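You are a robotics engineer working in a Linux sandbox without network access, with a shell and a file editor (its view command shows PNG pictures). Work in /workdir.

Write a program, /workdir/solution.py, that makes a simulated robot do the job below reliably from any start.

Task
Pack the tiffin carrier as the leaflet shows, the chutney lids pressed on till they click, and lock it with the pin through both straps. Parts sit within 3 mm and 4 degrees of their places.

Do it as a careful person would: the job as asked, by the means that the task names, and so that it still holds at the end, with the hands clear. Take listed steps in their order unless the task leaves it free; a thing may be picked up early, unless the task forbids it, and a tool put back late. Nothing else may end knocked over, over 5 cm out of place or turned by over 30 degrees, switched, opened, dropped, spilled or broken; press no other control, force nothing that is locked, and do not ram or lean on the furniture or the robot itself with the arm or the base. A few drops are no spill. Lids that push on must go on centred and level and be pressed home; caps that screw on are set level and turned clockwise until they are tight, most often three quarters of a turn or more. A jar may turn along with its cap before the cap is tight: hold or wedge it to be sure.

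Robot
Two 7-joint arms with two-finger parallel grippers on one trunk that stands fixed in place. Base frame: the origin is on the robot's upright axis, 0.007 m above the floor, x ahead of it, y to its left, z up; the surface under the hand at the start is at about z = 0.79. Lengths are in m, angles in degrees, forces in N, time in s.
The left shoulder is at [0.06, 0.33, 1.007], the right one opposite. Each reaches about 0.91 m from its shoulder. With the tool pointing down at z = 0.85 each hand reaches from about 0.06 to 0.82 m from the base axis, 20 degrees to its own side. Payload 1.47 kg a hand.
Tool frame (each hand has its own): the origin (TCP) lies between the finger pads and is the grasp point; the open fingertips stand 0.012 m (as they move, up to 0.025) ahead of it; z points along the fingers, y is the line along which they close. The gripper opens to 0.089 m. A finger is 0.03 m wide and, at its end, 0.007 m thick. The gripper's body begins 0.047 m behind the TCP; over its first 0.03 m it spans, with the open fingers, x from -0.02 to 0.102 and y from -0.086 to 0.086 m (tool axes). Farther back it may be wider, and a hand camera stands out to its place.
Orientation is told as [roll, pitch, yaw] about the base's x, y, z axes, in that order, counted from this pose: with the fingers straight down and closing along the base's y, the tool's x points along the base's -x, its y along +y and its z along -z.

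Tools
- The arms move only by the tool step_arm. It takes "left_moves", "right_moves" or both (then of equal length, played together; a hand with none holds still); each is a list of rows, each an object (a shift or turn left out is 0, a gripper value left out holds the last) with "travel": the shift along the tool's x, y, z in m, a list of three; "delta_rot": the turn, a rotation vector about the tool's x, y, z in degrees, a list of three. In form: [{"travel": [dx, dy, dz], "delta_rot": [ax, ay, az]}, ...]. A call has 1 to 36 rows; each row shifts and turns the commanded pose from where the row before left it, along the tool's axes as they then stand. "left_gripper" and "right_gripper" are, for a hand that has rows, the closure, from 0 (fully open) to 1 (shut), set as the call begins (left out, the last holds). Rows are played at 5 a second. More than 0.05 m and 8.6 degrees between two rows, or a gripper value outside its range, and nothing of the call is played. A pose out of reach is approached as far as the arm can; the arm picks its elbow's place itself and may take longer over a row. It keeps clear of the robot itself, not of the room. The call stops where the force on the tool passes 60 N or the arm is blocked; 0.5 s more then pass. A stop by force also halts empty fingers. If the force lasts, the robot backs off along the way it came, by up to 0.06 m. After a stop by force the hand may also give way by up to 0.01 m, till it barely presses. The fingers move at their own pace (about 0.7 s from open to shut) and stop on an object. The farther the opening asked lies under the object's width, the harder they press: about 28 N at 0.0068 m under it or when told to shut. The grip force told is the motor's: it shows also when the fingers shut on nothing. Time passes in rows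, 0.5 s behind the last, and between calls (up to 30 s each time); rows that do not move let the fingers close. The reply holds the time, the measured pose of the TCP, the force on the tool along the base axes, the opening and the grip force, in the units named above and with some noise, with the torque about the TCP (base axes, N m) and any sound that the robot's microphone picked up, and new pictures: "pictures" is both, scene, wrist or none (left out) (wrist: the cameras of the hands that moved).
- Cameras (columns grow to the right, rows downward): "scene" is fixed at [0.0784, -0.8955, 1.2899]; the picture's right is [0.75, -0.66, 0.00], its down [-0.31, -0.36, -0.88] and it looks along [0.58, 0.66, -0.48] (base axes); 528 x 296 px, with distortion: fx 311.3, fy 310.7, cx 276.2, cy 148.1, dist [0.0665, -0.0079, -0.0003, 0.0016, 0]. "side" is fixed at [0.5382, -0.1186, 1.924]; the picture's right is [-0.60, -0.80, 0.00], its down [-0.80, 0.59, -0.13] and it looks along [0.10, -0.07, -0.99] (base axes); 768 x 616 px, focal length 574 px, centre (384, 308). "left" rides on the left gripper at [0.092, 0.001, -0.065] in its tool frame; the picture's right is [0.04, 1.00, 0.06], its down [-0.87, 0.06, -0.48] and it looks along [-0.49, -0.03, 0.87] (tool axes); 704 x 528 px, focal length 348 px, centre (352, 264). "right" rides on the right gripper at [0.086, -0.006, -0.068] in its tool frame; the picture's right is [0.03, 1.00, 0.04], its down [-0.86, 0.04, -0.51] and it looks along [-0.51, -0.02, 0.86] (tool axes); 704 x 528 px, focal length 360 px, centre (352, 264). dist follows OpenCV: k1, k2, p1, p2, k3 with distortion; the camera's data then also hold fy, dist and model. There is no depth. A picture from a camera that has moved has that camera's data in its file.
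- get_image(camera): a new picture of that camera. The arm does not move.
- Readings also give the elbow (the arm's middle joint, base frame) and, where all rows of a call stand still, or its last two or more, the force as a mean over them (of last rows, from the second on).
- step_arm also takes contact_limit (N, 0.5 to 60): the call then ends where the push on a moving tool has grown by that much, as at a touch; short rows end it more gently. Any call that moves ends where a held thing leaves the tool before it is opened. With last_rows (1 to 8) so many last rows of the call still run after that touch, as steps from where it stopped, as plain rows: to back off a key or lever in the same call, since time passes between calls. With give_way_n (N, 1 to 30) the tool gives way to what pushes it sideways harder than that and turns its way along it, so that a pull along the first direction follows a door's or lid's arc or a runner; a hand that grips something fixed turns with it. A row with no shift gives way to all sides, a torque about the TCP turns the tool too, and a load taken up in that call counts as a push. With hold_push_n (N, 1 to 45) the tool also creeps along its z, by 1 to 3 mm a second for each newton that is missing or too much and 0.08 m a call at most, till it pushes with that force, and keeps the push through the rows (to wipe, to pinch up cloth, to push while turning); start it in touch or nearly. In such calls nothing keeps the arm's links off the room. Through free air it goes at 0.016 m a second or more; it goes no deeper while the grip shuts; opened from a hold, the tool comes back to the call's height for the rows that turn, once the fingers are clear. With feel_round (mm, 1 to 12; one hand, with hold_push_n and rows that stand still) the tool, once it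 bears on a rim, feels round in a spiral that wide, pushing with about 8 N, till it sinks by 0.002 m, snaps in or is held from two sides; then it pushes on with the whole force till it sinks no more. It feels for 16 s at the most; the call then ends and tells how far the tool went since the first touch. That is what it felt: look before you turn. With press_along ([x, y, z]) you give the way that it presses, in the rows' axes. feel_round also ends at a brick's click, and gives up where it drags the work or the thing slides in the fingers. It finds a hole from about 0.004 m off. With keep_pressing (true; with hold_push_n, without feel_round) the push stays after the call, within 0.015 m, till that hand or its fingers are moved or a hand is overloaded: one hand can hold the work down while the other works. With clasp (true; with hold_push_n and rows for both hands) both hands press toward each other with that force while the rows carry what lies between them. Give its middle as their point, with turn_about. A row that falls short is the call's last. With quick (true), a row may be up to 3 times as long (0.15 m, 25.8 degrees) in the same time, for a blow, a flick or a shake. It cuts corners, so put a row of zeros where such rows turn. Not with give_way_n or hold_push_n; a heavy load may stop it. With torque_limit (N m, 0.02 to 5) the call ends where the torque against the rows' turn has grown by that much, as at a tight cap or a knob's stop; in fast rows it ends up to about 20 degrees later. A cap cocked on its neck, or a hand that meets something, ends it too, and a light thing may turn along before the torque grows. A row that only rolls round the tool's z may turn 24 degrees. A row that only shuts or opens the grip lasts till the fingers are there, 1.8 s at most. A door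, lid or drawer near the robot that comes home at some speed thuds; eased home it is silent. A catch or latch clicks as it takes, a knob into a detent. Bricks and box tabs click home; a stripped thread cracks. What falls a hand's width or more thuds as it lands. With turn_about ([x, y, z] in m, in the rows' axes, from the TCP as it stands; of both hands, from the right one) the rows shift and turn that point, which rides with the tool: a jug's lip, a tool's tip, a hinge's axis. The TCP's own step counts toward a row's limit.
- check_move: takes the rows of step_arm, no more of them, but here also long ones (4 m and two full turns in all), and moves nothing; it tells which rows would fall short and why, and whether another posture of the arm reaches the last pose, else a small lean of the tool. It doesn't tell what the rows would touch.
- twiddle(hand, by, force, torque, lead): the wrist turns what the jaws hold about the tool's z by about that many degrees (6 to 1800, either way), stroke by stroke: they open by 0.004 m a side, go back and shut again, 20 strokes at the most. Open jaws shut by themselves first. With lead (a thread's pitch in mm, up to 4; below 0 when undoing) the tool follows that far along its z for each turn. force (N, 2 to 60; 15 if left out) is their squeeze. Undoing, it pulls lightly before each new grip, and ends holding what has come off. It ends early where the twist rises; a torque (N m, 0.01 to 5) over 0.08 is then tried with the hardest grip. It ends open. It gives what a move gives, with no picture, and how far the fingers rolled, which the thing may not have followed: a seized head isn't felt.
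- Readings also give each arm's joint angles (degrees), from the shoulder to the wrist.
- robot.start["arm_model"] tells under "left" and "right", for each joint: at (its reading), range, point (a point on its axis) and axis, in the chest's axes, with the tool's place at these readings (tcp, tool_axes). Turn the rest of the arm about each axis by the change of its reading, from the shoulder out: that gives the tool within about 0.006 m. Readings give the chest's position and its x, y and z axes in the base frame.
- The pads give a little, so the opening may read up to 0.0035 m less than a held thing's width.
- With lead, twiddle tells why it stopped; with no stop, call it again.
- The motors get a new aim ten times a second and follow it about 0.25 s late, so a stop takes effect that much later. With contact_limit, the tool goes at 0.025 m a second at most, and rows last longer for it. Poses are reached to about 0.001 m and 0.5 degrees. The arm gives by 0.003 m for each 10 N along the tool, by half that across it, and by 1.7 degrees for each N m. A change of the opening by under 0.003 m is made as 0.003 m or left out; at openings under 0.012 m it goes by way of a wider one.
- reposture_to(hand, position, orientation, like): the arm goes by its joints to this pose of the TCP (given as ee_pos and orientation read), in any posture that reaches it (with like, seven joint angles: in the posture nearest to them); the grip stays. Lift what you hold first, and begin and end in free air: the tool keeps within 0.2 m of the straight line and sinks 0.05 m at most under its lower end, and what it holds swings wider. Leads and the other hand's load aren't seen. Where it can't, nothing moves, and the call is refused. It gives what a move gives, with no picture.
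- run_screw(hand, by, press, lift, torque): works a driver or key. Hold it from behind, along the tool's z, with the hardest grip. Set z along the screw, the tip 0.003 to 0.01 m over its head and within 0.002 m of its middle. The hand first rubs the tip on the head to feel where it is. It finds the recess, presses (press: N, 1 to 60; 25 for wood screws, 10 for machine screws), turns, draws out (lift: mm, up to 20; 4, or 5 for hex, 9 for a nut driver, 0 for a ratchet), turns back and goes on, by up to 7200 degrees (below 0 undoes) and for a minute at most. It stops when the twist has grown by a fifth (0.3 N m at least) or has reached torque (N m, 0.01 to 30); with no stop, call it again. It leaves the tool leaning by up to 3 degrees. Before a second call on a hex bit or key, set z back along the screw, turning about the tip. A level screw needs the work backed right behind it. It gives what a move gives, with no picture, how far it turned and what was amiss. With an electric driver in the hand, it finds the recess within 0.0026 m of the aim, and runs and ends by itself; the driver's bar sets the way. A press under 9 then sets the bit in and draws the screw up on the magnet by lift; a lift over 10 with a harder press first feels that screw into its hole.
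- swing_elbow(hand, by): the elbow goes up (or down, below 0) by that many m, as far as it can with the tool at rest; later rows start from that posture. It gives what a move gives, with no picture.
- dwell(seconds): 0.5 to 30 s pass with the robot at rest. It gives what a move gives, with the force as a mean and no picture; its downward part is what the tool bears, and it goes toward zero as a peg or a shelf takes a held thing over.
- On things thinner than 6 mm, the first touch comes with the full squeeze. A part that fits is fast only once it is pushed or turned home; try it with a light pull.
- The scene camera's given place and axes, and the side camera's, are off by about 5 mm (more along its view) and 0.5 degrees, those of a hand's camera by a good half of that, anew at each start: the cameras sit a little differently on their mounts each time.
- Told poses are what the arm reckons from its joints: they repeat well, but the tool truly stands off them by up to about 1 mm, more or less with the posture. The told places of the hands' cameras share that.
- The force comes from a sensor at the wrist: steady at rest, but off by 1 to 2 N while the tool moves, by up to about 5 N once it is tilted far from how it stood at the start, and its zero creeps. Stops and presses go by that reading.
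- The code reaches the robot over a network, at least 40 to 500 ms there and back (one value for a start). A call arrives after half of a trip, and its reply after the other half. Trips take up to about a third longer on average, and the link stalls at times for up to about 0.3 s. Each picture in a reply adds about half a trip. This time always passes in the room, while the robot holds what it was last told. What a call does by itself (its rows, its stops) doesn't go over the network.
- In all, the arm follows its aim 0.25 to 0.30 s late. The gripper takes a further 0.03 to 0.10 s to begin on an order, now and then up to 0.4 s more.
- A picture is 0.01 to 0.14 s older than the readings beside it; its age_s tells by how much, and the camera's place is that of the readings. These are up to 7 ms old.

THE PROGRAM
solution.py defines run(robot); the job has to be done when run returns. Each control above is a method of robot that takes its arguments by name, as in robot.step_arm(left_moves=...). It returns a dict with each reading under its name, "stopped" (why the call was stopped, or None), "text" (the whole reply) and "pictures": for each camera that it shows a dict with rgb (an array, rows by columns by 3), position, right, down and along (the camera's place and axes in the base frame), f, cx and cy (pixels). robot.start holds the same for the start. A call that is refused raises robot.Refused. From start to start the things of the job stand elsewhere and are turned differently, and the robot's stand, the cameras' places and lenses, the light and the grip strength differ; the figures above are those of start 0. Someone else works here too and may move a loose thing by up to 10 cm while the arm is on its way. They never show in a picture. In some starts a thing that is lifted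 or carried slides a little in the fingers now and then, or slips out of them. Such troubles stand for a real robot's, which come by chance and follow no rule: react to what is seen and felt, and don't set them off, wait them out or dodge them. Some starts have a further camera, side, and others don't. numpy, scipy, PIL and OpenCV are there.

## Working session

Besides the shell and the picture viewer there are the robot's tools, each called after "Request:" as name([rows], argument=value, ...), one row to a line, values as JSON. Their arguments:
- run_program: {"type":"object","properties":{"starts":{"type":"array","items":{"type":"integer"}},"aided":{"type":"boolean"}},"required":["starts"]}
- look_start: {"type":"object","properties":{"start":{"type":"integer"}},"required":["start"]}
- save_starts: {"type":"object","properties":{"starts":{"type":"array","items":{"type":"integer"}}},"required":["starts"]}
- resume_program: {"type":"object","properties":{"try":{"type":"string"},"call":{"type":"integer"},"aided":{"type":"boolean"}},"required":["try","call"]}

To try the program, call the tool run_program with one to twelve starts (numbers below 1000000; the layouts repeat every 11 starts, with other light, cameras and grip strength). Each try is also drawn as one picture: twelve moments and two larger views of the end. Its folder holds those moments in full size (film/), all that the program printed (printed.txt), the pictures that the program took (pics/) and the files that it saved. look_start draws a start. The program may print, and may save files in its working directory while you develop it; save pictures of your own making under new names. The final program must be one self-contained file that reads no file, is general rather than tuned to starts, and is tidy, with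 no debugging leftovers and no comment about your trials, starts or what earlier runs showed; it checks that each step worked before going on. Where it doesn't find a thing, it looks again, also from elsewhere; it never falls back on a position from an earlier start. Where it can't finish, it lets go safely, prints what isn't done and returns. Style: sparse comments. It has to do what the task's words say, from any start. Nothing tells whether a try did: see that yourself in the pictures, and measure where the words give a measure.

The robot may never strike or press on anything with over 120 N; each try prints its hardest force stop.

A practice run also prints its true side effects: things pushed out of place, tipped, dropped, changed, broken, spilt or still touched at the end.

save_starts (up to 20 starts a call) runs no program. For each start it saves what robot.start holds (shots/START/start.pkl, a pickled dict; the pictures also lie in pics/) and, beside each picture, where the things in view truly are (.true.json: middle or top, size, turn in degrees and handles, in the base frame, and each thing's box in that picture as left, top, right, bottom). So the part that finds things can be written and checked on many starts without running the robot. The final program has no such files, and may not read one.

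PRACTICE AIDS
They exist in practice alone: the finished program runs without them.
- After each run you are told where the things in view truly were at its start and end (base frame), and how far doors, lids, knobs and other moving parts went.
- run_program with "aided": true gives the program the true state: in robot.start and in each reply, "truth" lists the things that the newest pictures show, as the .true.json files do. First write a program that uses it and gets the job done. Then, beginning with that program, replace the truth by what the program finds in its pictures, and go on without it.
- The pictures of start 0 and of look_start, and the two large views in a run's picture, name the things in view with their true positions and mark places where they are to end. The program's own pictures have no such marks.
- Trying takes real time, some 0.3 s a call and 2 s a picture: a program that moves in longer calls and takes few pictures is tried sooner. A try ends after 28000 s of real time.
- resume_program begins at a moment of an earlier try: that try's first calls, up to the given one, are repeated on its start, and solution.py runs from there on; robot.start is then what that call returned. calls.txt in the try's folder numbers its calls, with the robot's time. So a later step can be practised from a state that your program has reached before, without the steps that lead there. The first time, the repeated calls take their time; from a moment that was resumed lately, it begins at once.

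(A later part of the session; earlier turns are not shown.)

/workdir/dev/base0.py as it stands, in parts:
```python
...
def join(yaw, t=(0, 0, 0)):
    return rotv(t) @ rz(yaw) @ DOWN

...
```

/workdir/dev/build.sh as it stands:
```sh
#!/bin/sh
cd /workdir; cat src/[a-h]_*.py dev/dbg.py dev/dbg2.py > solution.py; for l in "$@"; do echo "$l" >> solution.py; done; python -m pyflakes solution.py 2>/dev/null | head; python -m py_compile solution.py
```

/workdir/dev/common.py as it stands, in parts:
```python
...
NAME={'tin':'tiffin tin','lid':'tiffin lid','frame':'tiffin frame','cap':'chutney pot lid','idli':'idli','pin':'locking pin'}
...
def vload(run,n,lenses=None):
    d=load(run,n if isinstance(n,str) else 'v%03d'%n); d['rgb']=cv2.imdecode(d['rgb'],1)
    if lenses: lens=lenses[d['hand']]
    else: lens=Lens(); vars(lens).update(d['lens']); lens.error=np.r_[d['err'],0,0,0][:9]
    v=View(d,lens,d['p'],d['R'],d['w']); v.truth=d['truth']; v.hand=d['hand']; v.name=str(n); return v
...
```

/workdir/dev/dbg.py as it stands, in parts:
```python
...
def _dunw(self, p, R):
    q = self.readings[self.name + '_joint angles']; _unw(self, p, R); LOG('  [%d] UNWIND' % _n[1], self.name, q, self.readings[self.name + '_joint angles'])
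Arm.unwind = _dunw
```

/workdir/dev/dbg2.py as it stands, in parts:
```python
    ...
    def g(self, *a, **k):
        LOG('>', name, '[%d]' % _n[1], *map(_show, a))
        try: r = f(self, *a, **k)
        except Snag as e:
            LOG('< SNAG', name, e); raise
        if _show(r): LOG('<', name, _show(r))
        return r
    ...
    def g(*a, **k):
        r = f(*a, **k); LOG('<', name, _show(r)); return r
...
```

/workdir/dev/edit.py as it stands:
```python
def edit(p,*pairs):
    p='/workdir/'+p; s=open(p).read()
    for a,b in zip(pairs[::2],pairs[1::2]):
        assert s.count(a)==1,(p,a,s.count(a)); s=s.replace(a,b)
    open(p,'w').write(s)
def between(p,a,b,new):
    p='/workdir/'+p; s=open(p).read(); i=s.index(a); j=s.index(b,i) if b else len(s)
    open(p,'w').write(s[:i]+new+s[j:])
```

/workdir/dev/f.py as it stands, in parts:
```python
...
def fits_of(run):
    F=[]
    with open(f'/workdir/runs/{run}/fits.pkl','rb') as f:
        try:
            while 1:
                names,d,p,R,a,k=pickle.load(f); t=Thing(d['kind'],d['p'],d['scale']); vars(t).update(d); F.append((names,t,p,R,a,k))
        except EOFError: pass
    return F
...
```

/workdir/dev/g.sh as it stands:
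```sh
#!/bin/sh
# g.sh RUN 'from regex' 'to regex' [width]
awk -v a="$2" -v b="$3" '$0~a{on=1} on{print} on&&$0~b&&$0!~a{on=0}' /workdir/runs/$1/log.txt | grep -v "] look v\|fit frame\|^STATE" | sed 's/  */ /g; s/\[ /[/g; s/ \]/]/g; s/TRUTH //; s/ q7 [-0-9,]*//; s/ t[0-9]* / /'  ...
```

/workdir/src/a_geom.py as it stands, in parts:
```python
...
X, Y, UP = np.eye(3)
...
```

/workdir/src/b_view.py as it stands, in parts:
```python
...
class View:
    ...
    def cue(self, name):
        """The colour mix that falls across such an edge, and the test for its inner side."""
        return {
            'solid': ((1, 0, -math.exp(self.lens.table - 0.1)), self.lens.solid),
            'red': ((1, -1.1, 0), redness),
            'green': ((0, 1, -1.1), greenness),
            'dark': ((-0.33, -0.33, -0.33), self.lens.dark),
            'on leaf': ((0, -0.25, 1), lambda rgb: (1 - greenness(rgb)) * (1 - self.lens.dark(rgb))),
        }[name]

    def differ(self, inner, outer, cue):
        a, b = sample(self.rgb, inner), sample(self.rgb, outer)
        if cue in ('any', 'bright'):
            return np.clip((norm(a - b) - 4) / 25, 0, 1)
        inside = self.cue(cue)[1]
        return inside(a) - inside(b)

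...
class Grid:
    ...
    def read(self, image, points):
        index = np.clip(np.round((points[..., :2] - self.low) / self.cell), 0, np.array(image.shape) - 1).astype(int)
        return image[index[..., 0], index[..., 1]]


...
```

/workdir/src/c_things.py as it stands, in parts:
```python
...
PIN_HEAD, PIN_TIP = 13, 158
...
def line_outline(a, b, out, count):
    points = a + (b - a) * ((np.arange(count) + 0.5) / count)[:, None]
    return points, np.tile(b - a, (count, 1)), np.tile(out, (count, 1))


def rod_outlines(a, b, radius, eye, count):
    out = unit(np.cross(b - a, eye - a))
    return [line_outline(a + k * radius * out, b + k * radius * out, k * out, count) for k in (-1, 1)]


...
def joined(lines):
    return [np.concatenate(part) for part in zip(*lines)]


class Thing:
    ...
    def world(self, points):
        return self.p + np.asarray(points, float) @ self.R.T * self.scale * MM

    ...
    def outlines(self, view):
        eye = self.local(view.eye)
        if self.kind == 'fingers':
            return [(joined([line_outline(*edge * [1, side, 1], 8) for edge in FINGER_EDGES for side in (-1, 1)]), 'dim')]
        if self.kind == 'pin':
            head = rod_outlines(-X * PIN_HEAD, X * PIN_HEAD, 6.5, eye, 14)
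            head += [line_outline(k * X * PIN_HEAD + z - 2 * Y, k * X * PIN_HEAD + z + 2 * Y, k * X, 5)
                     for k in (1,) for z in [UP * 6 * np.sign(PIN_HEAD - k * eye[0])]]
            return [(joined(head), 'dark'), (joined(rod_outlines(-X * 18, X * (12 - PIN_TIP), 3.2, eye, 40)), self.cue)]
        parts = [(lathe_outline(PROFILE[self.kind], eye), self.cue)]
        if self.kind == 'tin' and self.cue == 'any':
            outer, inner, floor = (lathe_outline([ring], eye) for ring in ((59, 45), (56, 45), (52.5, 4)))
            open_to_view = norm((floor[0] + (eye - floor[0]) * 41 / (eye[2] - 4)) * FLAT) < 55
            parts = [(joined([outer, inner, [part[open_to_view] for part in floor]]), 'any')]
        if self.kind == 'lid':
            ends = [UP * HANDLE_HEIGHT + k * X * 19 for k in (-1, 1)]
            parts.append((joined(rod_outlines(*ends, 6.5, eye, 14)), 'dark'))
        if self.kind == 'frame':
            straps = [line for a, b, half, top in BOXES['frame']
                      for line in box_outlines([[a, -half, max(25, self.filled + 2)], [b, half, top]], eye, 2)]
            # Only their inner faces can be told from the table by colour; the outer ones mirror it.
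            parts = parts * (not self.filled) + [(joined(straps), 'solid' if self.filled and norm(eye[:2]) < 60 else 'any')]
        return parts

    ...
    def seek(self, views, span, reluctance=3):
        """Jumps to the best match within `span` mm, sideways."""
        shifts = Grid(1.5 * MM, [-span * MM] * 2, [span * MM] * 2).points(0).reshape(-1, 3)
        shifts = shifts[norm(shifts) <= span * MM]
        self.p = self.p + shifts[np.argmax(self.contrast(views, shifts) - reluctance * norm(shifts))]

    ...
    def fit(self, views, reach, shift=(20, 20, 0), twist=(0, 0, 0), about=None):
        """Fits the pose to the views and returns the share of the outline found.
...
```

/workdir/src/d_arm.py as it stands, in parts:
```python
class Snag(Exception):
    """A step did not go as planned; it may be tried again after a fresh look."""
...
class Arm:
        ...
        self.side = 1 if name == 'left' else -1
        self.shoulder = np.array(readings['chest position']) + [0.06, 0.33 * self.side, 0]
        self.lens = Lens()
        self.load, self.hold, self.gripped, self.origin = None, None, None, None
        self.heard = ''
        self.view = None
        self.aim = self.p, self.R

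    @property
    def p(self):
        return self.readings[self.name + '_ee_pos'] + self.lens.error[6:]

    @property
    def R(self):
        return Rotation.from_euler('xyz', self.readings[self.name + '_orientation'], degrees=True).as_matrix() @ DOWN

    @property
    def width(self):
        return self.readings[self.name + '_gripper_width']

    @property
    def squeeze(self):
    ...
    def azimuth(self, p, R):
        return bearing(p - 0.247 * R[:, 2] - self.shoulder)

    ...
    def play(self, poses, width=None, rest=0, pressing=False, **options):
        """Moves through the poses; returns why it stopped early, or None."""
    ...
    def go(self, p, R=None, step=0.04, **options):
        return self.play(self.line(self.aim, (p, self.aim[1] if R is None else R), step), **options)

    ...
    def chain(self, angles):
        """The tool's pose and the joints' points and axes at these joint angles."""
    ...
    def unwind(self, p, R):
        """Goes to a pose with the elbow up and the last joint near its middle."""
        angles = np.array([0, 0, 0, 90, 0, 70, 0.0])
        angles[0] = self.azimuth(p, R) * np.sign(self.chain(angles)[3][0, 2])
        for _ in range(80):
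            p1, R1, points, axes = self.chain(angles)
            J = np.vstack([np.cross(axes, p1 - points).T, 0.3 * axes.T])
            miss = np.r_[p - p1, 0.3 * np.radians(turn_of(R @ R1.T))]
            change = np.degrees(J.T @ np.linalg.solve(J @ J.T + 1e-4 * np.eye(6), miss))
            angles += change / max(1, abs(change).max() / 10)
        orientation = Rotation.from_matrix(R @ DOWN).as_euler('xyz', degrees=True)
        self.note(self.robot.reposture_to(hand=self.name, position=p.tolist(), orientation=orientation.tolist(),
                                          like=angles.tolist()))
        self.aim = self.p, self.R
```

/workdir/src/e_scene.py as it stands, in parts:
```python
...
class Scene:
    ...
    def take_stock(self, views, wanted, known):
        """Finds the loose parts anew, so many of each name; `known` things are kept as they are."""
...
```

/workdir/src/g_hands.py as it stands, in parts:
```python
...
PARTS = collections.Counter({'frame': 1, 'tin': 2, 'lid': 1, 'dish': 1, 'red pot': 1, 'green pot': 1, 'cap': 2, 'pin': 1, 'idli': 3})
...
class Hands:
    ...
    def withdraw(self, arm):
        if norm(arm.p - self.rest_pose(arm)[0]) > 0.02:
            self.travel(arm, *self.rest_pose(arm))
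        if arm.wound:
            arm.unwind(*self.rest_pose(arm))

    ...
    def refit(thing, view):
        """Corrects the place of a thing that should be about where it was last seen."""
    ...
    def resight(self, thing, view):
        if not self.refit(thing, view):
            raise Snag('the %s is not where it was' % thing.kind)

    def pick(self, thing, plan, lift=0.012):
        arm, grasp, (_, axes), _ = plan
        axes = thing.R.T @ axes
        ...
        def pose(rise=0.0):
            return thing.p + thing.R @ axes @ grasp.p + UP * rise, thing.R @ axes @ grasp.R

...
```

View /workdir/v/a.png

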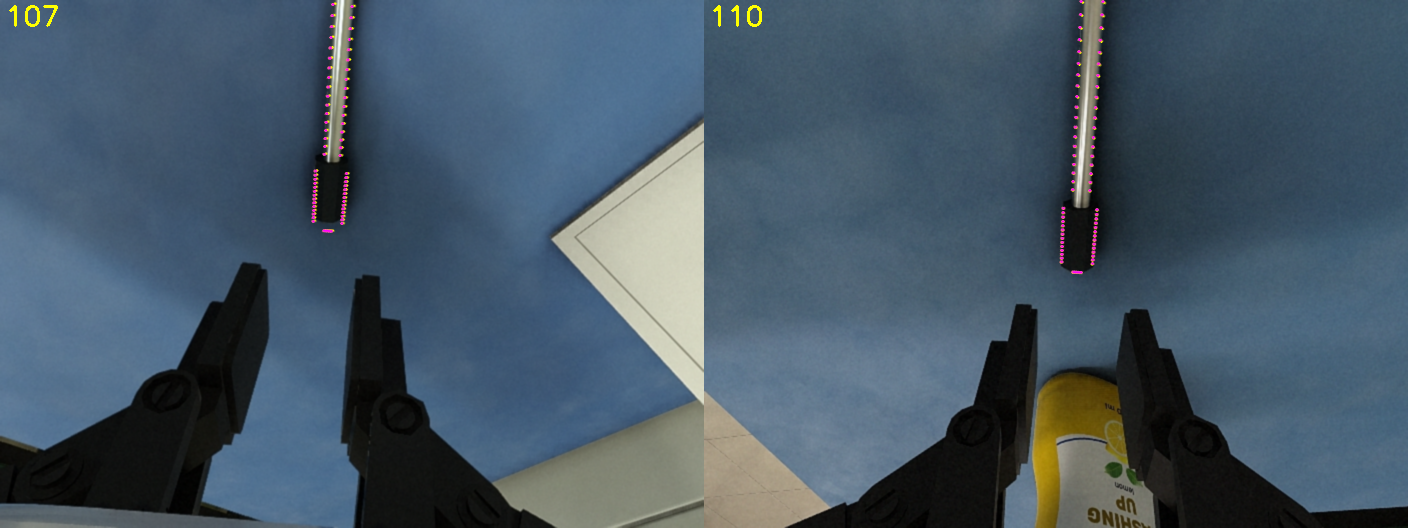

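```bash
cd /workdir && cat > /tmp/e.py <<'EOF'
exec(open('/workdir/dev/edit.py').read())
edit('src/b_view.py',"            'dark': ((-0.33, -0.33, -0.33), self.lens.dark),","            'dark': ((0, -0.3, -0.7), lambda rgb: -1.7 * np.log(rgb[..., 2] + 6)),",
"        return inside(a) - inside(b)","        return np.clip(inside(a) - inside(b), -1, 1)")
edit('src/c_things.py',"            return [(joined(head), 'dark'), (joined(rod_outlines(-X * 18, X * (12 - PIN_TIP), 3.2, eye, 40)), self.cue)]",
"""            shaft = rod_outlines(-X * 18, X * (12 - PIN_TIP), 2.7 if self.cue == 'solid' else 3.2, eye, 40)
            return [(joined(head), 'dark'), (joined(shaft), self.cue)]""",
"""            head += [line_outline(k * X * PIN_HEAD + z - 2 * Y, k * X * PIN_HEAD + z + 2 * Y, k * X, 5)
                     for k in (1,) for z in [UP * 6 * np.sign(PIN_HEAD - k * eye[0])]]
""","""            end = X * PIN_HEAD + UP * 6 * np.sign(PIN_HEAD - eye[0])
            head.append(line_outline(end - 2 * Y, end + 2 * Y, X, 8))
""")
between('src/d_arm.py','    @property\n    def wound','    @property\n    def clicked','''    @property
    def wound(self):
        """How far the shoulder has turned away from the plain, elbow-up posture."""
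        return abs(self.readings[self.name + '_joint angles'][0] + self.side * self.azimuth(self.p, self.R))

''')
edit('src/d_arm.py','''        angles = np.array([0, 0, 0, 90, 0, 70, 0.0])
        angles[0] = self.azimuth(p, R) * np.sign(self.chain(angles)[3][0, 2])
''','''        angles = np.array([-self.side * self.azimuth(p, R), 0, 0, 90, 0, 70, 0])
''')
edit('src/g_hands.py','''        if arm.wound:
            arm.unwind''','''        if arm.wound > 12:
            arm.unwind''','''        if arm.wound:
            self.withdraw''','''        if arm.wound > 60:
            self.withdraw''')
edit('dev/dbg.py',"self.name, q, self.readings[self.name + '_joint angles'])","self.name, round(q[0]))")
EOF
python /tmp/e.py; cat > /tmp/t.py <<'EOF'
import sys; sys.argv=['x']; __name__='x'
exec(open('/workdir/dev/f.py').read())
for run in ('015_start0','015_start2','015_start4','013_start4','013_start2'):
    F=fits_of(run); done=set(); out=[]
    for names,t,p,R,a,k in F:
        if t.kind not in ('pin','lid') or len(names)>2 or (tuple(names),t.kind) in done or t.cue=='any' or a==(0,)*4: continue
        done.add((tuple(names),t.kind)); V=[vload(run,n) for n in names]; t=copy.copy(t); t.p,t.R=p,R
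        T=[u for u in V[-1].truth or [] if u['name']==NAME[t.kind]]
        if len(V)==1: t.seek(V,14); s=t.fit(V,3,twist=(0,0,10))
        elif t.kind=='pin': s=t.fit(V,8,(2,2,1),(0,6,1),(t.p,t.R))
        else: continue
        out.append('%s %s %.2f %s'%(names[-1][1:],t.kind+'W'*(len(V)-1),s,((t.world([-72.5,0,0])-T[0]['centre'])*1e3).round(1) if T and t.kind=='pin' else ''))
    print(run,' | '.join(out))
EOF
python /tmp/t.py; grep -n "spot_pin\|take_stock" dev/*.py | head -5
```

```text
015_start0 016 lid 0.98  | 017 lid 0.95  | 104 lid 1.00  | 105 lid 0.98  | 110 pin 0.83 [-0.8 -0.8 -1.4] | 120 pin 0.91 [-0.9 -0.8 -1.4] | 130 pin 0.85 [-0.8 -0.6 -1.4] | 140 pin 0.89 [-1.  -0.7 -1.4] | 141 pin 0.85 [-1.  -1.2 -1.4] | 144 pinW 0.92 [ 0.1 -0.7 -0.4] | 147 pinW 0.93 [-0.1 -1.3 -0.3] | 148 lid 0.77  | 149 lid 0.71  | 150 lid 0.75  | 151 lid 0.79  | 152 lid 0.77  | 153 lid 0.71  | 154 lid 0.71 
015_start2 087 lid 1.00  | 088 lid 0.98  | 093 pin 0.79 [ 1.6  6.1 -0.2] | 094 pin 0.95 [ 0.8 -0.8 -0.2] | 097 pinW 0.98 [-1.2  0.5  1.1] | 100 pinW 0.93 [-0.7 -0.1  0.7] | 101 lid 0.92  | 102 lid 0.89  | 103 lid 0.85  | 104 lid 0.79 
015_start4 101 lid 1.00  | 102 lid 1.00  | 107 pin 0.93 [ 1.  -0.1 -0. ] | 117 pin 0.94 [ 1.  -0.2 -0. ] | 127 pin 0.86 [ 1.3 -0.1 -0. ] | 137 pin 0.90 [ 1.1 -0.3 -0. ] | 147 pin 0.94 [ 1.1 -0.2 -0. ]
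013_start4 097 lid 1.00  | 098 lid 1.00  | 102 lid 0.91  | 104 lid 0.61  | 105 lid 0.63  | 106 lid 0.77  | 108 pin 0.64 [ 0.8  1.7 -0.3] | 117 lid 0.82  | 118 pin 0.67 [ 0.1  1.3 -0.3] | 127 lid 0.82  | 128 pin 0.66 [ 0.5  1.5 -0.3] | 137 lid 0.82  | 138 pin 0.63 [-0.4  0.8 -0.3] | 147 lid 0.83  | 148 pin 0.67 [ 0.5  1.3 -0.3]
013_start2 097 lid 1.00  | 098 lid 0.99  | 101 lid 0.91  | 103 pin 0.86 [ 1.1 -0.1 -0.3] | 104 pin 0.83 [ 1.4 -0.6 -0.3] | 113 lid 0.91  | 114 pin 0.89 [ 1.1  0.6 -0.3] | 115 pin 0.83 [ 1.3 -0.2 -0.3] | 124 lid 0.91  | 125 pin 0.98 [-0.4  1.  -0.3] | 126 pin 0.87 [-0.4  0.7 -0.3] | 135 lid 0.91  | 136 pin 0.95 [-0.1  1.7 -0.3] | 137 pin 0.88 [-0.1  1.8 -0.3] | 146 lid 0.91  | 147 pin 0.90 [-0.6  6.3 -0.3] | 148 pin 0.86 [-0.2  1.7 -0.3] | 157 lid 0.91  | 158 pin 0.95 [ 0.1  1.1 -0.3] | 159 pin 0.88 [ 0.1  1.2 -0.3]
dev/old_g_job.py:64:        self.scene.take_stock(views, PARTS, [])
dev/old_g_job.py:199:        self.scene.take_stock(views, PARTS, [])
dev/old_h_job.py:38:        self.scene.take_stock(views, wanted, self.packed())
dev/t_scene.py:14:    rings=carrier_rings(S); sc=Scene(); sc.gauge(rings); t1=time.time(); sc.take_stock(S,{('frame','solid'):1,('tin','solid'):2,('lid','solid'):1,('dish','solid'):1,('pot','red'):1,('pot','green'):1,('cap','solid'):2,('pin','solid'):1,('idli','solid'):3},[])
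```

```bash
cd /workdir && cat > /tmp/e.py <<'EOF'
exec(open('/workdir/dev/edit.py').read())
edit('src/g_hands.py','''            raise Snag('the %s is not where it was' % thing.kind)
        if arm.go(*pose()''','''            raise Snag('the %s is not where it was' % thing.kind)
        if thing.kind == 'pin':
            self.refit(thing, arm.view)
        if arm.go(*pose()''')
import re
s=open('/workdir/dev/t_scene.py').read()
s=re.sub(r"take_stock\(S,\{.*\},\[\]\)","take_stock(S,PARTS,[])",s); open('/workdir/dev/t_scene.py','w').write(s)
EOF
python /tmp/e.py; cat dev/t_scene.py
```

```text
exec(open('/workdir/dev/common.py').read())
NAME.update(red='tomato chutney pot',green='mint chutney pot',dish='steel idli dish')
def scene_map(sc):
    H=(sc.room<-.005).sum(0); im=cv2.applyColorMap(np.clip(H*8,0,255).astype(np.uint8),cv2.COLORMAP_JET); im[H==0]=np.where(sc.inland[H==0,None]>0,200,120)
    im=cv2.resize(im,None,fx=2.5,fy=2.5,interpolation=cv2.INTER_NEAREST)
    for t in sc.things:
        P=((t.hull@t.R.T+t.p)[:,:2]-sc.grid.low+.005)*250; cv2.polylines(im,[cv2.convexHull(P[:,::-1].astype(np.int32))],True,(0,0,0))
    return im[::-1,::-1].copy()
if __name__=='__main__':
  ims=[]
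  for k in map(int,sys.argv[1:]):
    lenses,S,T=survey_views(k); t0=time.time()
    fr=T['tiffin frame'][0]; z0=fr['foot_top_z'][0]; s=fr['size'][0]/.128
    rings=carrier_rings(S); sc=Scene(); sc.gauge(rings); t1=time.time(); sc.take_stock(S,PARTS,[])
    line=''
    for t in sc.things:
        n=NAME[t.cue if t.kind=='pot' else t.kind]; p=t.world([-72.5,0,0]) if t.kind=='pin' else t.p
        d=min((norm(np.array(u['centre'][:2])-p[:2]) for u in T.get(n,[])),default=0)
        line+=' %s %.0f'%(t.kind,d*1e3)+('/%.0f'%wrap(t.yaw-T[n][0]['yaw']-90*(t.kind=='lid'),180 if t.kind=='lid' else 360) if t.kind in BOXES else '')
    print(k,'t %.0f+%.0f'%(t1-t0,time.time()-t1),len(rings),'dz %.1f ds %.3f'%((sc.z-z0)*1e3,sc.scale-s),len(sc.things),line)
    ims.append(scene_map(sc)); pickle.dump((vars(sc)|{'things':[vars(t) for t in sc.things],'grid':None}),open(f'/workdir/dev/scene{k%11}.pkl','wb'))
  montage(ims,3,1)
```

```bash
cd /workdir && (python dev/t_scene.py 11 12 13 14 15 16 > /tmp/o1 2>&1 & python dev/t_scene.py 17 18 19 20 21 > /tmp/o2 2>&1; wait); cat /tmp/o1 /tmp/o2; dev/build.sh "MOST_SNAGS = 7"
```

```text
11 t 10+7 4 dz -0.5 ds -0.000 13  frame 1/-0 tin 2 tin 1 lid 1/0 dish 0 pot 1 pot 1 cap 1 cap 2 pin 1/-1 idli 2 idli 1 idli 2
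12 t 10+6 4 dz -1.7 ds 0.007 13  frame 3/-0 tin 3 tin 3 lid 2/0 dish 0 pot 3 pot 3 cap 2 cap 2 pin 4/-0 idli 3 idli 2 idli 3
13 t 10+6 4 dz -1.2 ds -0.001 13  frame 1/-0 tin 1 tin 2 lid 1/-0 dish 0 pot 2 pot 2 cap 2 cap 2 pin 1/1 idli 2 idli 2 idli 2
14 t 10+6 4 dz 1.0 ds -0.001 13  frame 2/-0 tin 2 tin 2 lid 2/-0 dish 1 pot 2 pot 1 cap 1 cap 2 pin 2/-0 idli 2 idli 1 idli 1
15 t 10+6 4 dz -0.7 ds 0.002 13  frame 3/-0 tin 4 tin 3 lid 4/1 dish 0 pot 3 pot 3 cap 3 cap 3 pin 4/0 idli 4 idli 5 idli 5
16 t 9+5 4 dz 1.3 ds 0.006 13  frame 1/0 tin 0 tin 1 lid 1/-0 dish 0 pot 1 pot 1 cap 1 cap 1 pin 2/-0 idli 1 idli 1 idli 1
17 t 10+6 4 dz -1.2 ds 0.007 13  frame 2/0 tin 1 tin 2 lid 1/0 dish 0 pot 2 pot 3 cap 2 cap 3 pin 3/0 idli 1 idli 2 idli 2
18 t 11+6 4 dz -2.3 ds -0.002 13  frame 1/-1 tin 2 tin 1 lid 1/-0 dish 2 pot 1 pot 1 cap 1 cap 2 pin 1/-0 idli 2 idli 2 idli 2
19 t 9+7 4 dz 0.2 ds 0.007 13  frame 2/0 tin 1 tin 2 lid 2/0 dish 2 pot 2 pot 2 cap 1 cap 2 pin 4/-0 idli 2 idli 2 idli 2
20 t 10+6 4 dz -1.5 ds 0.005 13  frame 2/-0 tin 2 tin 1 lid 2/-0 dish 0 pot 2 pot 2 cap 2 cap 2 pin 3/0 idli 2 idli 1 idli 2
21 t 10+6 4 dz -1.3 ds 0.000 13  frame 1/-1 tin 2 tin 2 lid 2/-0 dish 0 pot 2 pot 1 cap 2 cap 1 pin 1/-0 idli 2 idli 1 idli 2
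```

Request:
run_program(starts=[1,3,5,6,7,8,9,10], aided=true)

```text
start 1: the program ran to its end; ended at 1459 s after 698 calls; force stops 0; side effects: none; picture: runs/016_start1/film.png
truly, at the start (base frame, m): tiffin frame middle [0.718, -0.253, 0.763], turned -99.0 degrees; tiffin tin middle [0.583, -0.081, 0.73], turned -175.0 degrees; tiffin tin middle [0.576, -0.277, 0.73], turned -156.0 degrees; idli middle [0.753, 0.147, 0.721], turned 19.0 degrees; idli middle [0.676, 0.145, 0.721], turned -106.0 degrees; idli middle [0.704, 0.089, 0.721], turned 9.0 degrees; mint chutney pot middle [0.56, -0.548, 0.72], turned 138.0 degrees; tomato chutney pot middle [0.583, -0.438, 0.72], turned 146.0 degrees; tiffin lid middle [0.762, -0.034, 0.731], turned -87.0 degrees; locking pin middle [0.673, -0.476, 0.713], turned -105.0 degrees; chutney pot lid middle [0.526, -0.411, 0.713], turned 167.0 degrees; chutney pot lid middle [0.494, -0.481, 0.713], turned 163.0 degrees
truly, at the end (base frame, m): tiffin frame middle [0.686, -0.382, 0.763], turned -88.0 degrees; tiffin tin middle [0.688, -0.382, 0.775], turned -161.0 degrees; tiffin tin middle [0.687, -0.382, 0.735], turned -54.0 degrees; idli middle [0.675, -0.405, 0.726], turned -103.0 degrees; idli middle [0.672, -0.356, 0.726], turned -134.0 degrees; idli middle [0.716, -0.379, 0.726], turned 105.0 degrees; mint chutney pot middle [0.66, -0.384, 0.768], turned -161.0 degrees; tomato chutney pot middle [0.716, -0.38, 0.768], turned 159.0 degrees; tiffin lid middle [0.688, -0.383, 0.816], turned -88.0 degrees; locking pin middle [0.676, -0.477, 0.786], turned -111.0 degrees; chutney pot lid middle [0.716, -0.38, 0.778], turned 119.0 degrees; chutney pot lid middle [0.66, -0.384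, 0.778], turned 166.0 degrees
Snag: the cap is not where it was
Snag: the carrier is not where it was
Snag: the pin is not to be seen in the hand
Snag: the pin is not to be seen in the hand
Snag: the carrier is not to be seen
Snag: the carrier is not to be seen
Snag: the carrier is not to be seen
Not done: the pin

start 3: the program ran to its end; ended at 1344 s after 651 calls; force stops 0; side effects: none; picture: runs/016_start3/film.png
truly, at the start (base frame, m): tiffin frame middle [0.71, -0.216, 0.847], turned -95.0 degrees; tiffin tin middle [0.563, -0.045, 0.807], turned 160.0 degrees; tiffin tin middle [0.75, -0.053, 0.807], turned 155.0 degrees; idli middle [0.686, 0.21, 0.797], turned 124.0 degrees; idli middle [0.625, 0.262, 0.797], turned -81.0 degrees; idli middle [0.622, 0.19, 0.797], turned 80.0 degrees; mint chutney pot middle [0.595, -0.439, 0.795], turned 145.0 degrees; tomato chutney pot middle [0.551, -0.563, 0.795], turned -160.0 degrees; tiffin lid middle [0.516, -0.23, 0.808], turned -67.0 degrees; locking pin middle [0.708, -0.471, 0.787], turned -145.0 degrees; chutney pot lid middle [0.484, -0.359, 0.787], turned -161.0 degrees; chutney pot lid middle [0.463, -0.476, 0.787], turned 139.0 degrees; steel idli dish middle [0.649, 0.211, 0.792], turned 172.0 degrees
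truly, at the end (base frame, m): tiffin frame middle [0.74, -0.418, 0.847], turned -125.0 degrees; tiffin tin middle [0.738, -0.419, 0.861], turned 124.0 degrees; tiffin tin middle [0.739, -0.418, 0.813], turned 129.0 degrees; idli middle [0.745, -0.384, 0.802], turned -177.0 degrees; idli middle [0.767, -0.438, 0.802], turned 128.0 degrees; idli middle [0.709, -0.431, 0.802], turned -111.0 degrees; mint chutney pot middle [0.712, -0.4, 0.853], turned 169.0 degrees; tomato chutney pot middle [0.764, -0.437, 0.853], turned 164.0 degrees; tiffin lid middle [0.739, -0.419, 0.911], turned -131.0 degrees; locking pin middle [0.664, -0.5, 0.876], turned -150.0 degrees; chutney pot lid middle [0.764, -0.437, 0.865], turned 133.0 degrees; chutney pot lid middle [0.712, -0.4, 0.865], turned 103.0 degrees
Snag: the pin is not to be seen in the hand
Snag: the carrier is not where it was
Snag: the carrier is not to be seen
Snag: the carrier is not to be seen
Snag: the carrier is not to be seen
Snag: the carrier is not to be seen
Snag: the carrier is not to be seen
Not done: the pin

start 5: the program ran to its end; ended at 931 s after 432 calls; force stops 0; side effects: none; picture: runs/016_start5/film.png
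truly, at the start (base frame, m): tiffin frame middle [0.741, -0.159, 0.762], turned -117.0 degrees; tiffin tin middle [0.612, 0.008, 0.729], turned 159.0 degrees; tiffin tin middle [0.604, -0.183, 0.729], turned -160.0 degrees; idli middle [0.756, 0.255, 0.72], turned 164.0 degrees; idli middle [0.69, 0.275, 0.72], turned 163.0 degrees; idli middle [0.683, 0.215, 0.72], turned 13.0 degrees; mint chutney pot middle [0.663, -0.266, 0.718], turned -179.0 degrees; tomato chutney pot middle [0.637, -0.416, 0.718], turned 178.0 degrees; tiffin lid middle [0.82, 0.052, 0.729], turned -102.0 degrees; locking pin middle [0.789, -0.339, 0.711], turned -124.0 degrees; chutney pot lid middle [0.609, -0.311, 0.711], turned 144.0 degrees; chutney pot lid middle [0.552, -0.423, 0.711], turned 157.0 degrees; steel idli dish middle [0.711, 0.241, 0.716], turned -179.0 degrees
truly, at the end (base frame, m): tiffin frame middle [0.612, 0.001, 0.762], turned -89.0 degrees; tiffin tin middle [0.611, 0.001, 0.774], turned 140.0 degrees; tiffin tin middle [0.611, 0.001, 0.733], turned -19.0 degrees; idli middle [0.598, -0.023, 0.724], turned 29.0 degrees; idli middle [0.598, 0.024, 0.724], turned 170.0 degrees; idli middle [0.639, 0.001, 0.724], turned 139.0 degrees; mint chutney pot middle [0.585, 0.001, 0.767], turned 141.0 degrees; tomato chutney pot middle [0.639, 0.001, 0.767], turned 166.0 degrees; tiffin lid middle [0.611, 0.001, 0.816], turned -90.0 degrees; locking pin middle [0.611, -0.01, 0.803], turned -90.0 degrees; chutney pot lid middle [0.639, 0.001, 0.777], turned 144.0 degrees; chutney pot lid middle [0.585, 0.001, 0.777], turned 159.0 degrees
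Snag: the cap is not where it was
Snag: the lid slipped in the fingers
The carrier is packed and locked.

start 6: the program ran to its end; ended at 896 s after 427 calls; force stops 0; side effects: none; picture: runs/016_start6/film.png
truly, at the start (base frame, m): tiffin frame middle [0.755, -0.191, 0.753], turned -112.0 degrees; tiffin tin middle [0.596, 0.001, 0.72], turned 178.0 degrees; tiffin tin middle [0.57, -0.218, 0.72], turned -179.0 degrees; idli middle [0.693, 0.196, 0.711], turned 54.0 degrees; idli middle [0.643, 0.234, 0.711], turned 10.0 degrees; idli middle [0.612, 0.185, 0.711], turned 51.0 degrees; mint chutney pot middle [0.592, -0.477, 0.71], turned 156.0 degrees; tomato chutney pot middle [0.609, -0.349, 0.71], turned -174.0 degrees; tiffin lid middle [0.758, 0.026, 0.721], turned -88.0 degrees; locking pin middle [0.746, -0.346, 0.703], turned -117.0 degrees; chutney pot lid middle [0.504, -0.377, 0.703], turned 165.0 degrees; chutney pot lid middle [0.5, -0.483, 0.703], turned 150.0 degrees; steel idli dish middle [0.652, 0.2, 0.707], turned 160.0 degrees
truly, at the end (base frame, m): tiffin frame middle [0.596, 0.002, 0.753], turned -88.0 degrees; tiffin tin middle [0.596, 0.003, 0.765], turned 91.0 degrees; tiffin tin middle [0.597, 0.002, 0.725], turned -166.0 degrees; idli middle [0.582, 0.025, 0.716], turned -179.0 degrees; idli middle [0.583, -0.022, 0.716], turned -33.0 degrees; idli middle [0.624, 0.003, 0.716], turned -157.0 degrees; mint chutney pot middle [0.569, 0.003, 0.758], turned 158.0 degrees; tomato chutney pot middle [0.621, 0.004, 0.758], turned -171.0 degrees; tiffin lid middle [0.597, 0.003, 0.806], turned -88.0 degrees; locking pin middle [0.596, -0.007, 0.793], turned -89.0 degrees; chutney pot lid middle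 [0.621, 0.004, 0.768], turned 137.0 degrees; chutney pot lid middle [0.569, 0.003, 0.768], turned 152.0 degrees
Snag: the lid slipped in the fingers
The carrier is packed and locked.

start 7: the program ran to its end; ended at 771 s after 371 calls; force stops 0; side effects: none; picture: runs/016_start7/film.png
truly, at the start (base frame, m): tiffin frame middle [0.767, -0.07, 0.815], turned -79.0 degrees; tiffin tin middle [0.74, 0.128, 0.78], turned -171.0 degrees; tiffin tin middle [0.604, -0.125, 0.78], turned -162.0 degrees; idli middle [0.683, 0.372, 0.771], turned 49.0 degrees; idli middle [0.64, 0.415, 0.771], turned -89.0 degrees; idli middle [0.62, 0.35, 0.771], turned 86.0 degrees; mint chutney pot middle [0.647, -0.303, 0.769], turned 175.0 degrees; tomato chutney pot middle [0.636, -0.237, 0.769], turned -175.0 degrees; tiffin lid middle [0.559, 0.03, 0.781], turned -95.0 degrees; locking pin middle [0.728, -0.267, 0.762], turned -62.0 degrees; chutney pot lid middle [0.536, -0.251, 0.762], turned -169.0 degrees; chutney pot lid middle [0.646, -0.368, 0.762], turned 149.0 degrees
truly, at the end (base frame, m): tiffin frame middle [0.57, 0.02, 0.815], turned -90.0 degrees; tiffin tin middle [0.569, 0.02, 0.828], turned -152.0 degrees; tiffin tin middle [0.57, 0.02, 0.785], turned -172.0 degrees; idli middle [0.556, 0.046, 0.776], turned 174.0 degrees; idli middle [0.556, -0.005, 0.776], turned 56.0 degrees; idli middle [0.599, 0.021, 0.776], turned -138.0 degrees; mint chutney pot middle [0.541, 0.021, 0.821], turned 114.0 degrees; tomato chutney pot middle [0.598, 0.019, 0.821], turned -125.0 degrees; tiffin lid middle [0.569, 0.02, 0.872], turned -91.0 degrees; locking pin middle [0.571, 0.011, 0.858], turned -90.0 degrees; chutney pot lid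 middle [0.598, 0.019, 0.831], turned -169.0 degrees; chutney pot lid middle [0.541, 0.021, 0.831], turned 148.0 degrees
The carrier is packed and locked.

start 8: the program ran to its end; ended at 870 s after 422 calls; force stops 0; side effects: none; picture: runs/016_start8/film.png
truly, at the start (base frame, m): tiffin frame middle [0.778, -0.014, 0.864], turned -102.0 degrees; tiffin tin middle [0.574, 0.039, 0.823], turned 174.0 degrees; tiffin tin middle [0.593, -0.124, 0.823], turned -160.0 degrees; idli middle [0.617, 0.376, 0.812], turned 39.0 degrees; idli middle [0.556, 0.449, 0.812], turned -40.0 degrees; idli middle [0.541, 0.373, 0.812], turned 152.0 degrees; mint chutney pot middle [0.649, -0.372, 0.811], turned -175.0 degrees; tomato chutney pot middle [0.659, -0.26, 0.811], turned -178.0 degrees; tiffin lid middle [0.736, 0.177, 0.824], turned -56.0 degrees; locking pin middle [0.775, -0.273, 0.802], turned -126.0 degrees; chutney pot lid middle [0.541, -0.259, 0.803], turned 164.0 degrees; chutney pot lid middle [0.554, -0.4, 0.803], turned -164.0 degrees
truly, at the end (base frame, m): tiffin frame middle [0.552, 0.026, 0.864], turned -88.0 degrees; tiffin tin middle [0.551, 0.028, 0.878], turned 157.0 degrees; tiffin tin middle [0.551, 0.027, 0.829], turned -168.0 degrees; idli middle [0.534, 0.054, 0.818], turned -180.0 degrees; idli middle [0.585, 0.028, 0.818], turned -138.0 degrees; idli middle [0.536, -0.002, 0.818], turned 0.0 degrees; mint chutney pot middle [0.518, 0.026, 0.87], turned -173.0 degrees; tomato chutney pot middle [0.584, 0.029, 0.87], turned 154.0 degrees; tiffin lid middle [0.552, 0.028, 0.93], turned -88.0 degrees; locking pin middle [0.552, 0.012, 0.914], turned -88.0 degrees; chutney pot lid middle [0.584, 0.029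, 0.883], turned 166.0 degrees; chutney pot lid middle [0.518, 0.026, 0.883], turned -162.0 degrees
The carrier is packed and locked.

start 9: the program ran to its end; ended at 1670 s after 770 calls; force stops 0; side effects: none; picture: runs/016_start9/film.png
truly, at the start (base frame, m): tiffin frame middle [0.751, -0.21, 0.774], turned -88.0 degrees; tiffin tin middle [0.573, -0.045, 0.738], turned 165.0 degrees; tiffin tin middle [0.555, -0.228, 0.738], turned 153.0 degrees; idli middle [0.795, 0.188, 0.728], turned -155.0 degrees; idli middle [0.735, 0.226, 0.728], turned 47.0 degrees; idli middle [0.737, 0.135, 0.728], turned -96.0 degrees; mint chutney pot middle [0.576, -0.515, 0.727], turned 178.0 degrees; tomato chutney pot middle [0.493, -0.339, 0.727], turned 149.0 degrees; tiffin lid middle [0.774, -0.037, 0.739], turned -84.0 degrees; locking pin middle [0.713, -0.412, 0.719], turned -101.0 degrees; chutney pot lid middle [0.593, -0.394, 0.72], turned -149.0 degrees; chutney pot lid middle [0.495, -0.47, 0.72], turned 129.0 degrees; steel tumbler middle [0.588, 0.165, 0.761], turned -79.0 degrees; washing-up liquid middle [0.413, -0.685, 0.821], turned -56.0 degrees; steel idli dish middle [0.75, 0.176, 0.724], turned 170.0 degrees
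truly, at the end (base frame, m): tiffin frame middle [0.587, -0.019, 0.774], turned -89.0 degrees; tiffin tin middle [0.588, -0.017, 0.787], turned 134.0 degrees; tiffin tin middle [0.587, -0.018, 0.743], turned -154.0 degrees; idli middle [0.572, -0.046, 0.733], turned 92.0 degrees; idli middle [0.571, 0.007, 0.733], turned 70.0 degrees; idli middle [0.617, -0.017, 0.733], turned 12.0 degrees; mint chutney pot middle [0.558, -0.017, 0.78], turned 169.0 degrees; tomato chutney pot middle [0.616, -0.017, 0.78], turned 140.0 degrees; tiffin lid middle [0.587, -0.017, 0.833], turned -89.0 degrees; locking pin middle [0.588, -0.031, 0.818], turned -89.0 degrees; chutney pot lid middle [0.616, -0.017, 0.791], turned -140.0 degrees; chutney pot lid middle [0.558, -0.017, 0.791], turned 130.0 degrees
Snag: the pin is not to be seen in the hand
Snag: the pin does not go through
Snag: the carrier is not where it was
The carrier is packed and locked.

start 10: the program ran to its end; ended at 829 s after 401 calls; force stops 0; side effects: none; picture: runs/016_start10/film.png
truly, at the start (base frame, m): tiffin frame middle [0.734, -0.198, 0.753], turned -102.0 degrees; tiffin tin middle [0.578, -0.077, 0.716], turned 156.0 degrees; tiffin tin middle [0.571, -0.25, 0.716], turned -173.0 degrees; idli middle [0.716, 0.253, 0.706], turned -74.0 degrees; idli middle [0.656, 0.265, 0.706], turned -41.0 degrees; idli middle [0.64, 0.199, 0.706], turned -3.0 degrees; mint chutney pot middle [0.641, -0.371, 0.704], turned 148.0 degrees; tomato chutney pot middle [0.616, -0.472, 0.704], turned 158.0 degrees; tiffin lid middle [0.746, -0.004, 0.717], turned -60.0 degrees; locking pin middle [0.727, -0.406, 0.697], turned -73.0 degrees; chutney pot lid middle [0.514,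 -0.345, 0.697], turned 151.0 degrees; chutney pot lid middle [0.494, -0.445, 0.697], turned 150.0 degrees; steel idli dish middle [0.677, 0.226, 0.702], turned 179.0 degrees
truly, at the end (base frame, m): tiffin frame middle [0.591, 0.0, 0.753], turned -90.0 degrees; tiffin tin middle [0.592, 0.0, 0.767], turned 126.0 degrees; tiffin tin middle [0.591, -0.001, 0.721], turned -43.0 degrees; idli middle [0.576, -0.028, 0.711], turned 127.0 degrees; idli middle [0.575, 0.027, 0.711], turned -51.0 degrees; idli middle [0.623, -0.001, 0.711], turned 136.0 degrees; mint chutney pot middle [0.562, 0.001, 0.759], turned 127.0 degrees; tomato chutney pot middle [0.621, 0.0, 0.759], turned 148.0 degrees; tiffin lid middle [0.592, 0.0, 0.814], turned -90.0 degrees; locking pin middle [0.592, -0.01, 0.799], turned -90.0 degrees; chutney pot lid middle [0.621, 0.0, 0.771], turned 102.0 degrees; chutney pot lid middle [0.562, 0.001, 0.771], turned 150.0 degrees
Snag: the tin is not where it was
The carrier is packed and locked.
```

```bash
cd /workdir && cat > dev/p.sh <<'EOF'
#!/bin/sh
# p.sh RUN from to : compact pin log
/workdir/dev/g.sh $1 '===== the pin' zzzz 170 | grep -v "UNWIND\|\] l n\|^> watch_pin" | sed 's/ M \[[^]]*\]//; s/ err \[[^]]*\] [0-9.]*//; s/moved(tool)/mv/; s/ play.*frame/ frame/; s/ eye.*//' | awk '/^> slide/{s=$0; last=""; next} /^ \[[0-9]+\] r n/{ if (s!="") {last=$0; next} } { if (s!="") {print s " ->" last; s=""}; print }' | sed -n "$2,$3p"
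EOF
chmod +x dev/p.sh; dev/p.sh 016_start3 1 32; echo; dev/p.sh 016_start1 1 36
```

```text
===== the pin
> lock [324]
> pick [324] pin (right tilt0 ([0.6381 -0.5226 0.7874] )) 0.0120
 [325] r n19 [0.6367 -0.5236 0.8861] F [0.1 -0.1 -0.3] w 28.1/0.1 
 fit pin solid 1.00 moved [1.1 0.7 0.] [0. -0. 0.1] d [-0.8 -1.3 -1.1] tilt 1.0/1 v086
 [327] r n6 [0.6344 -0.5231 0.8245] F [0.1 0.2 -0.2] w 28.1/0.0 
 fit pin solid 1.00 moved [-1.1 -0.7 0.] [0. 0. 0.] d [-1.9 -2. -1.1] tilt 1.0/1 v087
 fit pin solid 0.78 moved [-0.4 -0.5 0.] [0. -0. 0.3] d [-2. -1.9 -1.1] tilt 1.0/1 v087
 [329] r n1 [0.6337 -0.5241 0.8062] F [-0.3 0.1 0.2] w 28.1/0.1 3 
 [330] r n0 [0.6337 -0.5241 0.8064] F [-0.3 0.1 0.3] w 15.9/27.8 
 [331] r n1 [0.6331 -0.5238 0.8179] F [-0.3 0.1 -0.2] w 15.9/28.1 
< pick right
 [332] r n16 [0.5953 -0.2822 0.9177] F [-0.2 0.2 -0.5] w 15.9/28.0 
> thread [332] right
 load pin [0.61, 0.61, 0.6, 0.58] mv [-0.3 0.7 -0.2] [-0. -0.2 -0.5] d [1.5 -2.6 -0.6] tilt 0.3/0 v088
 down v089 [0.78] frame 0.67 d [1.2 -0.1 -0.2] yaw -89.1 -89.0
 fit pin solid 0.90 moved [-0.3 -0. 0.6] [0.4 0. 0.4] d [1.5 -1.7 0.6] tilt 0.1/0 v090
> slide [339] right 131 [0. 0. 0.] -> [341] r n7 [0.5946 -0.2564 0.9148] F [-0.2 0.1 -0.4] w 15.7/28.1 1.8 
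 load pin [0.61, 0.61, 0.6, 0.67] mv [-0.2 -1.5 16.7] [0. -0.5 -0.2] d [-0.6 -1.9 -17.] tilt 0.4/1 v091
 down v092 [0.79] frame 0.67 d [1.3 -0. -0.2] yaw -89.1 -89.0
 fit pin solid 0.43 moved [0.3 -0. 0.] [1.8 0. -0.1] d [-0.1 -2. -14.2] tilt 1.4/1 v093
> slide [348] right 22 [0. 0. 0.] -> [350] r n7 [0.5948 -0.2448 0.9331] F [-1. -0.3 -3.3] w 15.7/27.5 1.8 TOUCH 
 load pin [0.47, 0.44, 0.57, 0.59] mv [0. -0.1 13.5] [-0.3 0.4 -1.3] d [-1.6 -1.4 -22.4] tilt 0.2/6 v094
 down v095 [0.88] frame 0.94 d [0.8 -0.6 -0.2] yaw -89.2 -89.0
 fit pin solid 0.39 moved [2.7 0.1 0.1] [0.6 0. -0.9] d [2.5 -1.3 -21.4] tilt 0.6/6 v096
> slide [359] right 22 [0. 0. 0.] -> [361] r n7 [0.5924 -0.239 0.9479] F [-0.4 -0.1 -1.] w 15.7/28.0 1.8 TOUCH 
 load pin [0.48, 0.34, 0.35, 0.36] mv [-0.6 -2.3 -0.5] [-0. 0. -1.2] d [-1. -0.9 -13.4] tilt 0.5/11 v097
 down v098 [0.82] frame 0.90 d [0.3 -0.2 -0.2] yaw -89.7 -90.0
 fit pin solid 0.43 moved [2.8 0.1 0.1] [1.5 0.1 -0.4] d [2.4 -0.9 -10.] tilt 2.0/11 v099
> slide [370] right 22 [0. 1. 0.] -> [372] r n7 [0.5875 -0.2336 0.9448] F [-0.5 0.1 -1.5] w 15.7/27.9 1.8 TOUCH 
 load pin [0.34, 0.37, 0.39, 0.4] mv [0.1 0.2 -0.] [0. 0. 0.] d [1.8 -1.8 -12.9] tilt 0.9/10 v100
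 down v101 [0.83] frame 0.61 d [0.7 -0. -0.2] yaw -89.9 -90.0

===== the pin
> lock [373]
> pick [373] pin (right tilt0 ([0.6556 -0.5447 0.7139] )) 0.0120
 [374] r n19 [0.6563 -0.5479 0.8143] F [0.2 -0.1 -0.3] w 26.0/0.0 
 fit pin solid 0.94 moved [0.5 2.2 0.] [0. -0. -0.2] d [0.1 -0.1 -0.3] tilt 1.0/1 v101
 [376] r n6 [0.6536 -0.5493 0.7508] F [0.3 -0.1 -0.2] w 26.0/0.1 
 fit pin solid 0.98 moved [-0.4 -0.5 0.] [0. 0. 0.] d [-0.3 -0.6 -0.3] tilt 1.0/1 v102
 fit pin solid 0.98 moved [0.1 -0. 0.] [0. -0. 0.] d [-0.3 -0.6 -0.3] tilt 1.0/1 v102
 [378] r n1 [0.6526 -0.5499 0.7335] F [0.3 0.1 -0.2] w 26.0/0.0 3 
 [379] r n0 [0.6525 -0.5499 0.7334] F [0.2 0. 0.2] w 13.2/27.1 
 [380] r n1 [0.653 -0.5503 0.7451] F [0.1 0. -0.5] w 13.2/27.0 
< pick right
 [381] r n17 [0.6103 -0.238 0.8255] F [0. 0.2 -0.5] w 13.2/26.4 
> thread [381] right
 load pin [0.8, 0.59, 0.68, 0.66] mv [-0.4 -0.1 0.1] [-0. -0.4 -0.3] d [-0.2 -1.1 -0.8] tilt 0.6/1 v103
 down v104 [0.78] frame 0.99 d [0.4 1.5 0.1] yaw -90.0 -90.0
 fit pin solid 0.98 moved [0.9 0. 0.3] [0.4 0. 0.2] d [0.5 -1.1 0.] tilt 0.3/1 v105
> slide [388] right 131 [0. 0. 0.] -> [391] r n4 [0.6094 -0.2132 0.8258] F [0.4 0. -1.3] w 13.2/26.7 1.8 
 load pin [0.61, 0.61, 0.68, 0.72] mv [-0.4 -1.3 18.5] [0. -0.5 0.4] d [0.2 -1.6 -18.5] tilt 0.6/0 v106
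 down v107 [0.92] frame 0.95 d [0.8 1. 0.1] yaw -89.9 -90.0
 fit pin solid 0.42 moved [0. -0. 0.1] [2.6 -0. 0.] d [0.2 -1.6 -15.1] tilt 2.1/0 v108
> slide [398] right 22 [0. 0. 0.] -> [400] r n6 [0.6113 -0.2115 0.843] F [0.3 0.8 -4.9] w 13.2/26.8 1.8 TOUCH 
 load pin [0.68, 0.66, 0.64, 0.64] mv [-0.7 -0.2 5.5] [0. -0.3 0.2] d [0.3 -1.7 -20.] tilt 0.4/3 v109
< SNAG watch_pin the carrier is not where it was
< SNAG thread the carrier is not where it was
 [404] r n3 [0.611 -0.2346 0.8426] F [0.4 -0.4 -3.5] w 13.2/27.4 
< SNAG lock the carrier is not where it was
> free_hands [404]
> put_down [406] right ([0.6534 -0.5465 0.7139] )
 [407] r n16 [0.6547 -0.5479 0.7854] F [0.5 -0.2 -0.8] w 13.2/26.5 
 load pin [0.68, 0.66, 0.57, 0.57] mv [0.3 -0.8 0.6] [0. -0.2 0.5] d [-0.2 -2.9 -20.9] tilt 1.0/4 v111
 [409] r n1 [0.6542 -0.5483 0.765] F [0.5 0.1 -0.4] w 13.2/26.8 2.5 
 [410] r n1 [0.6541 -0.5484 0.7652] F [0.3 -0.2 -0.7] w 13.2/26.8 
 [411] r n8 [0.6541 -0.5484 0.7492] F [0.3 -0.1 -0.6] w 13.2/26.9 2.5 
< lower -0.0075
 [412] r n0 [0.6542 -0.5484 0.7494] F [0.2 0. -0.1] w 25.2/0.0 
```

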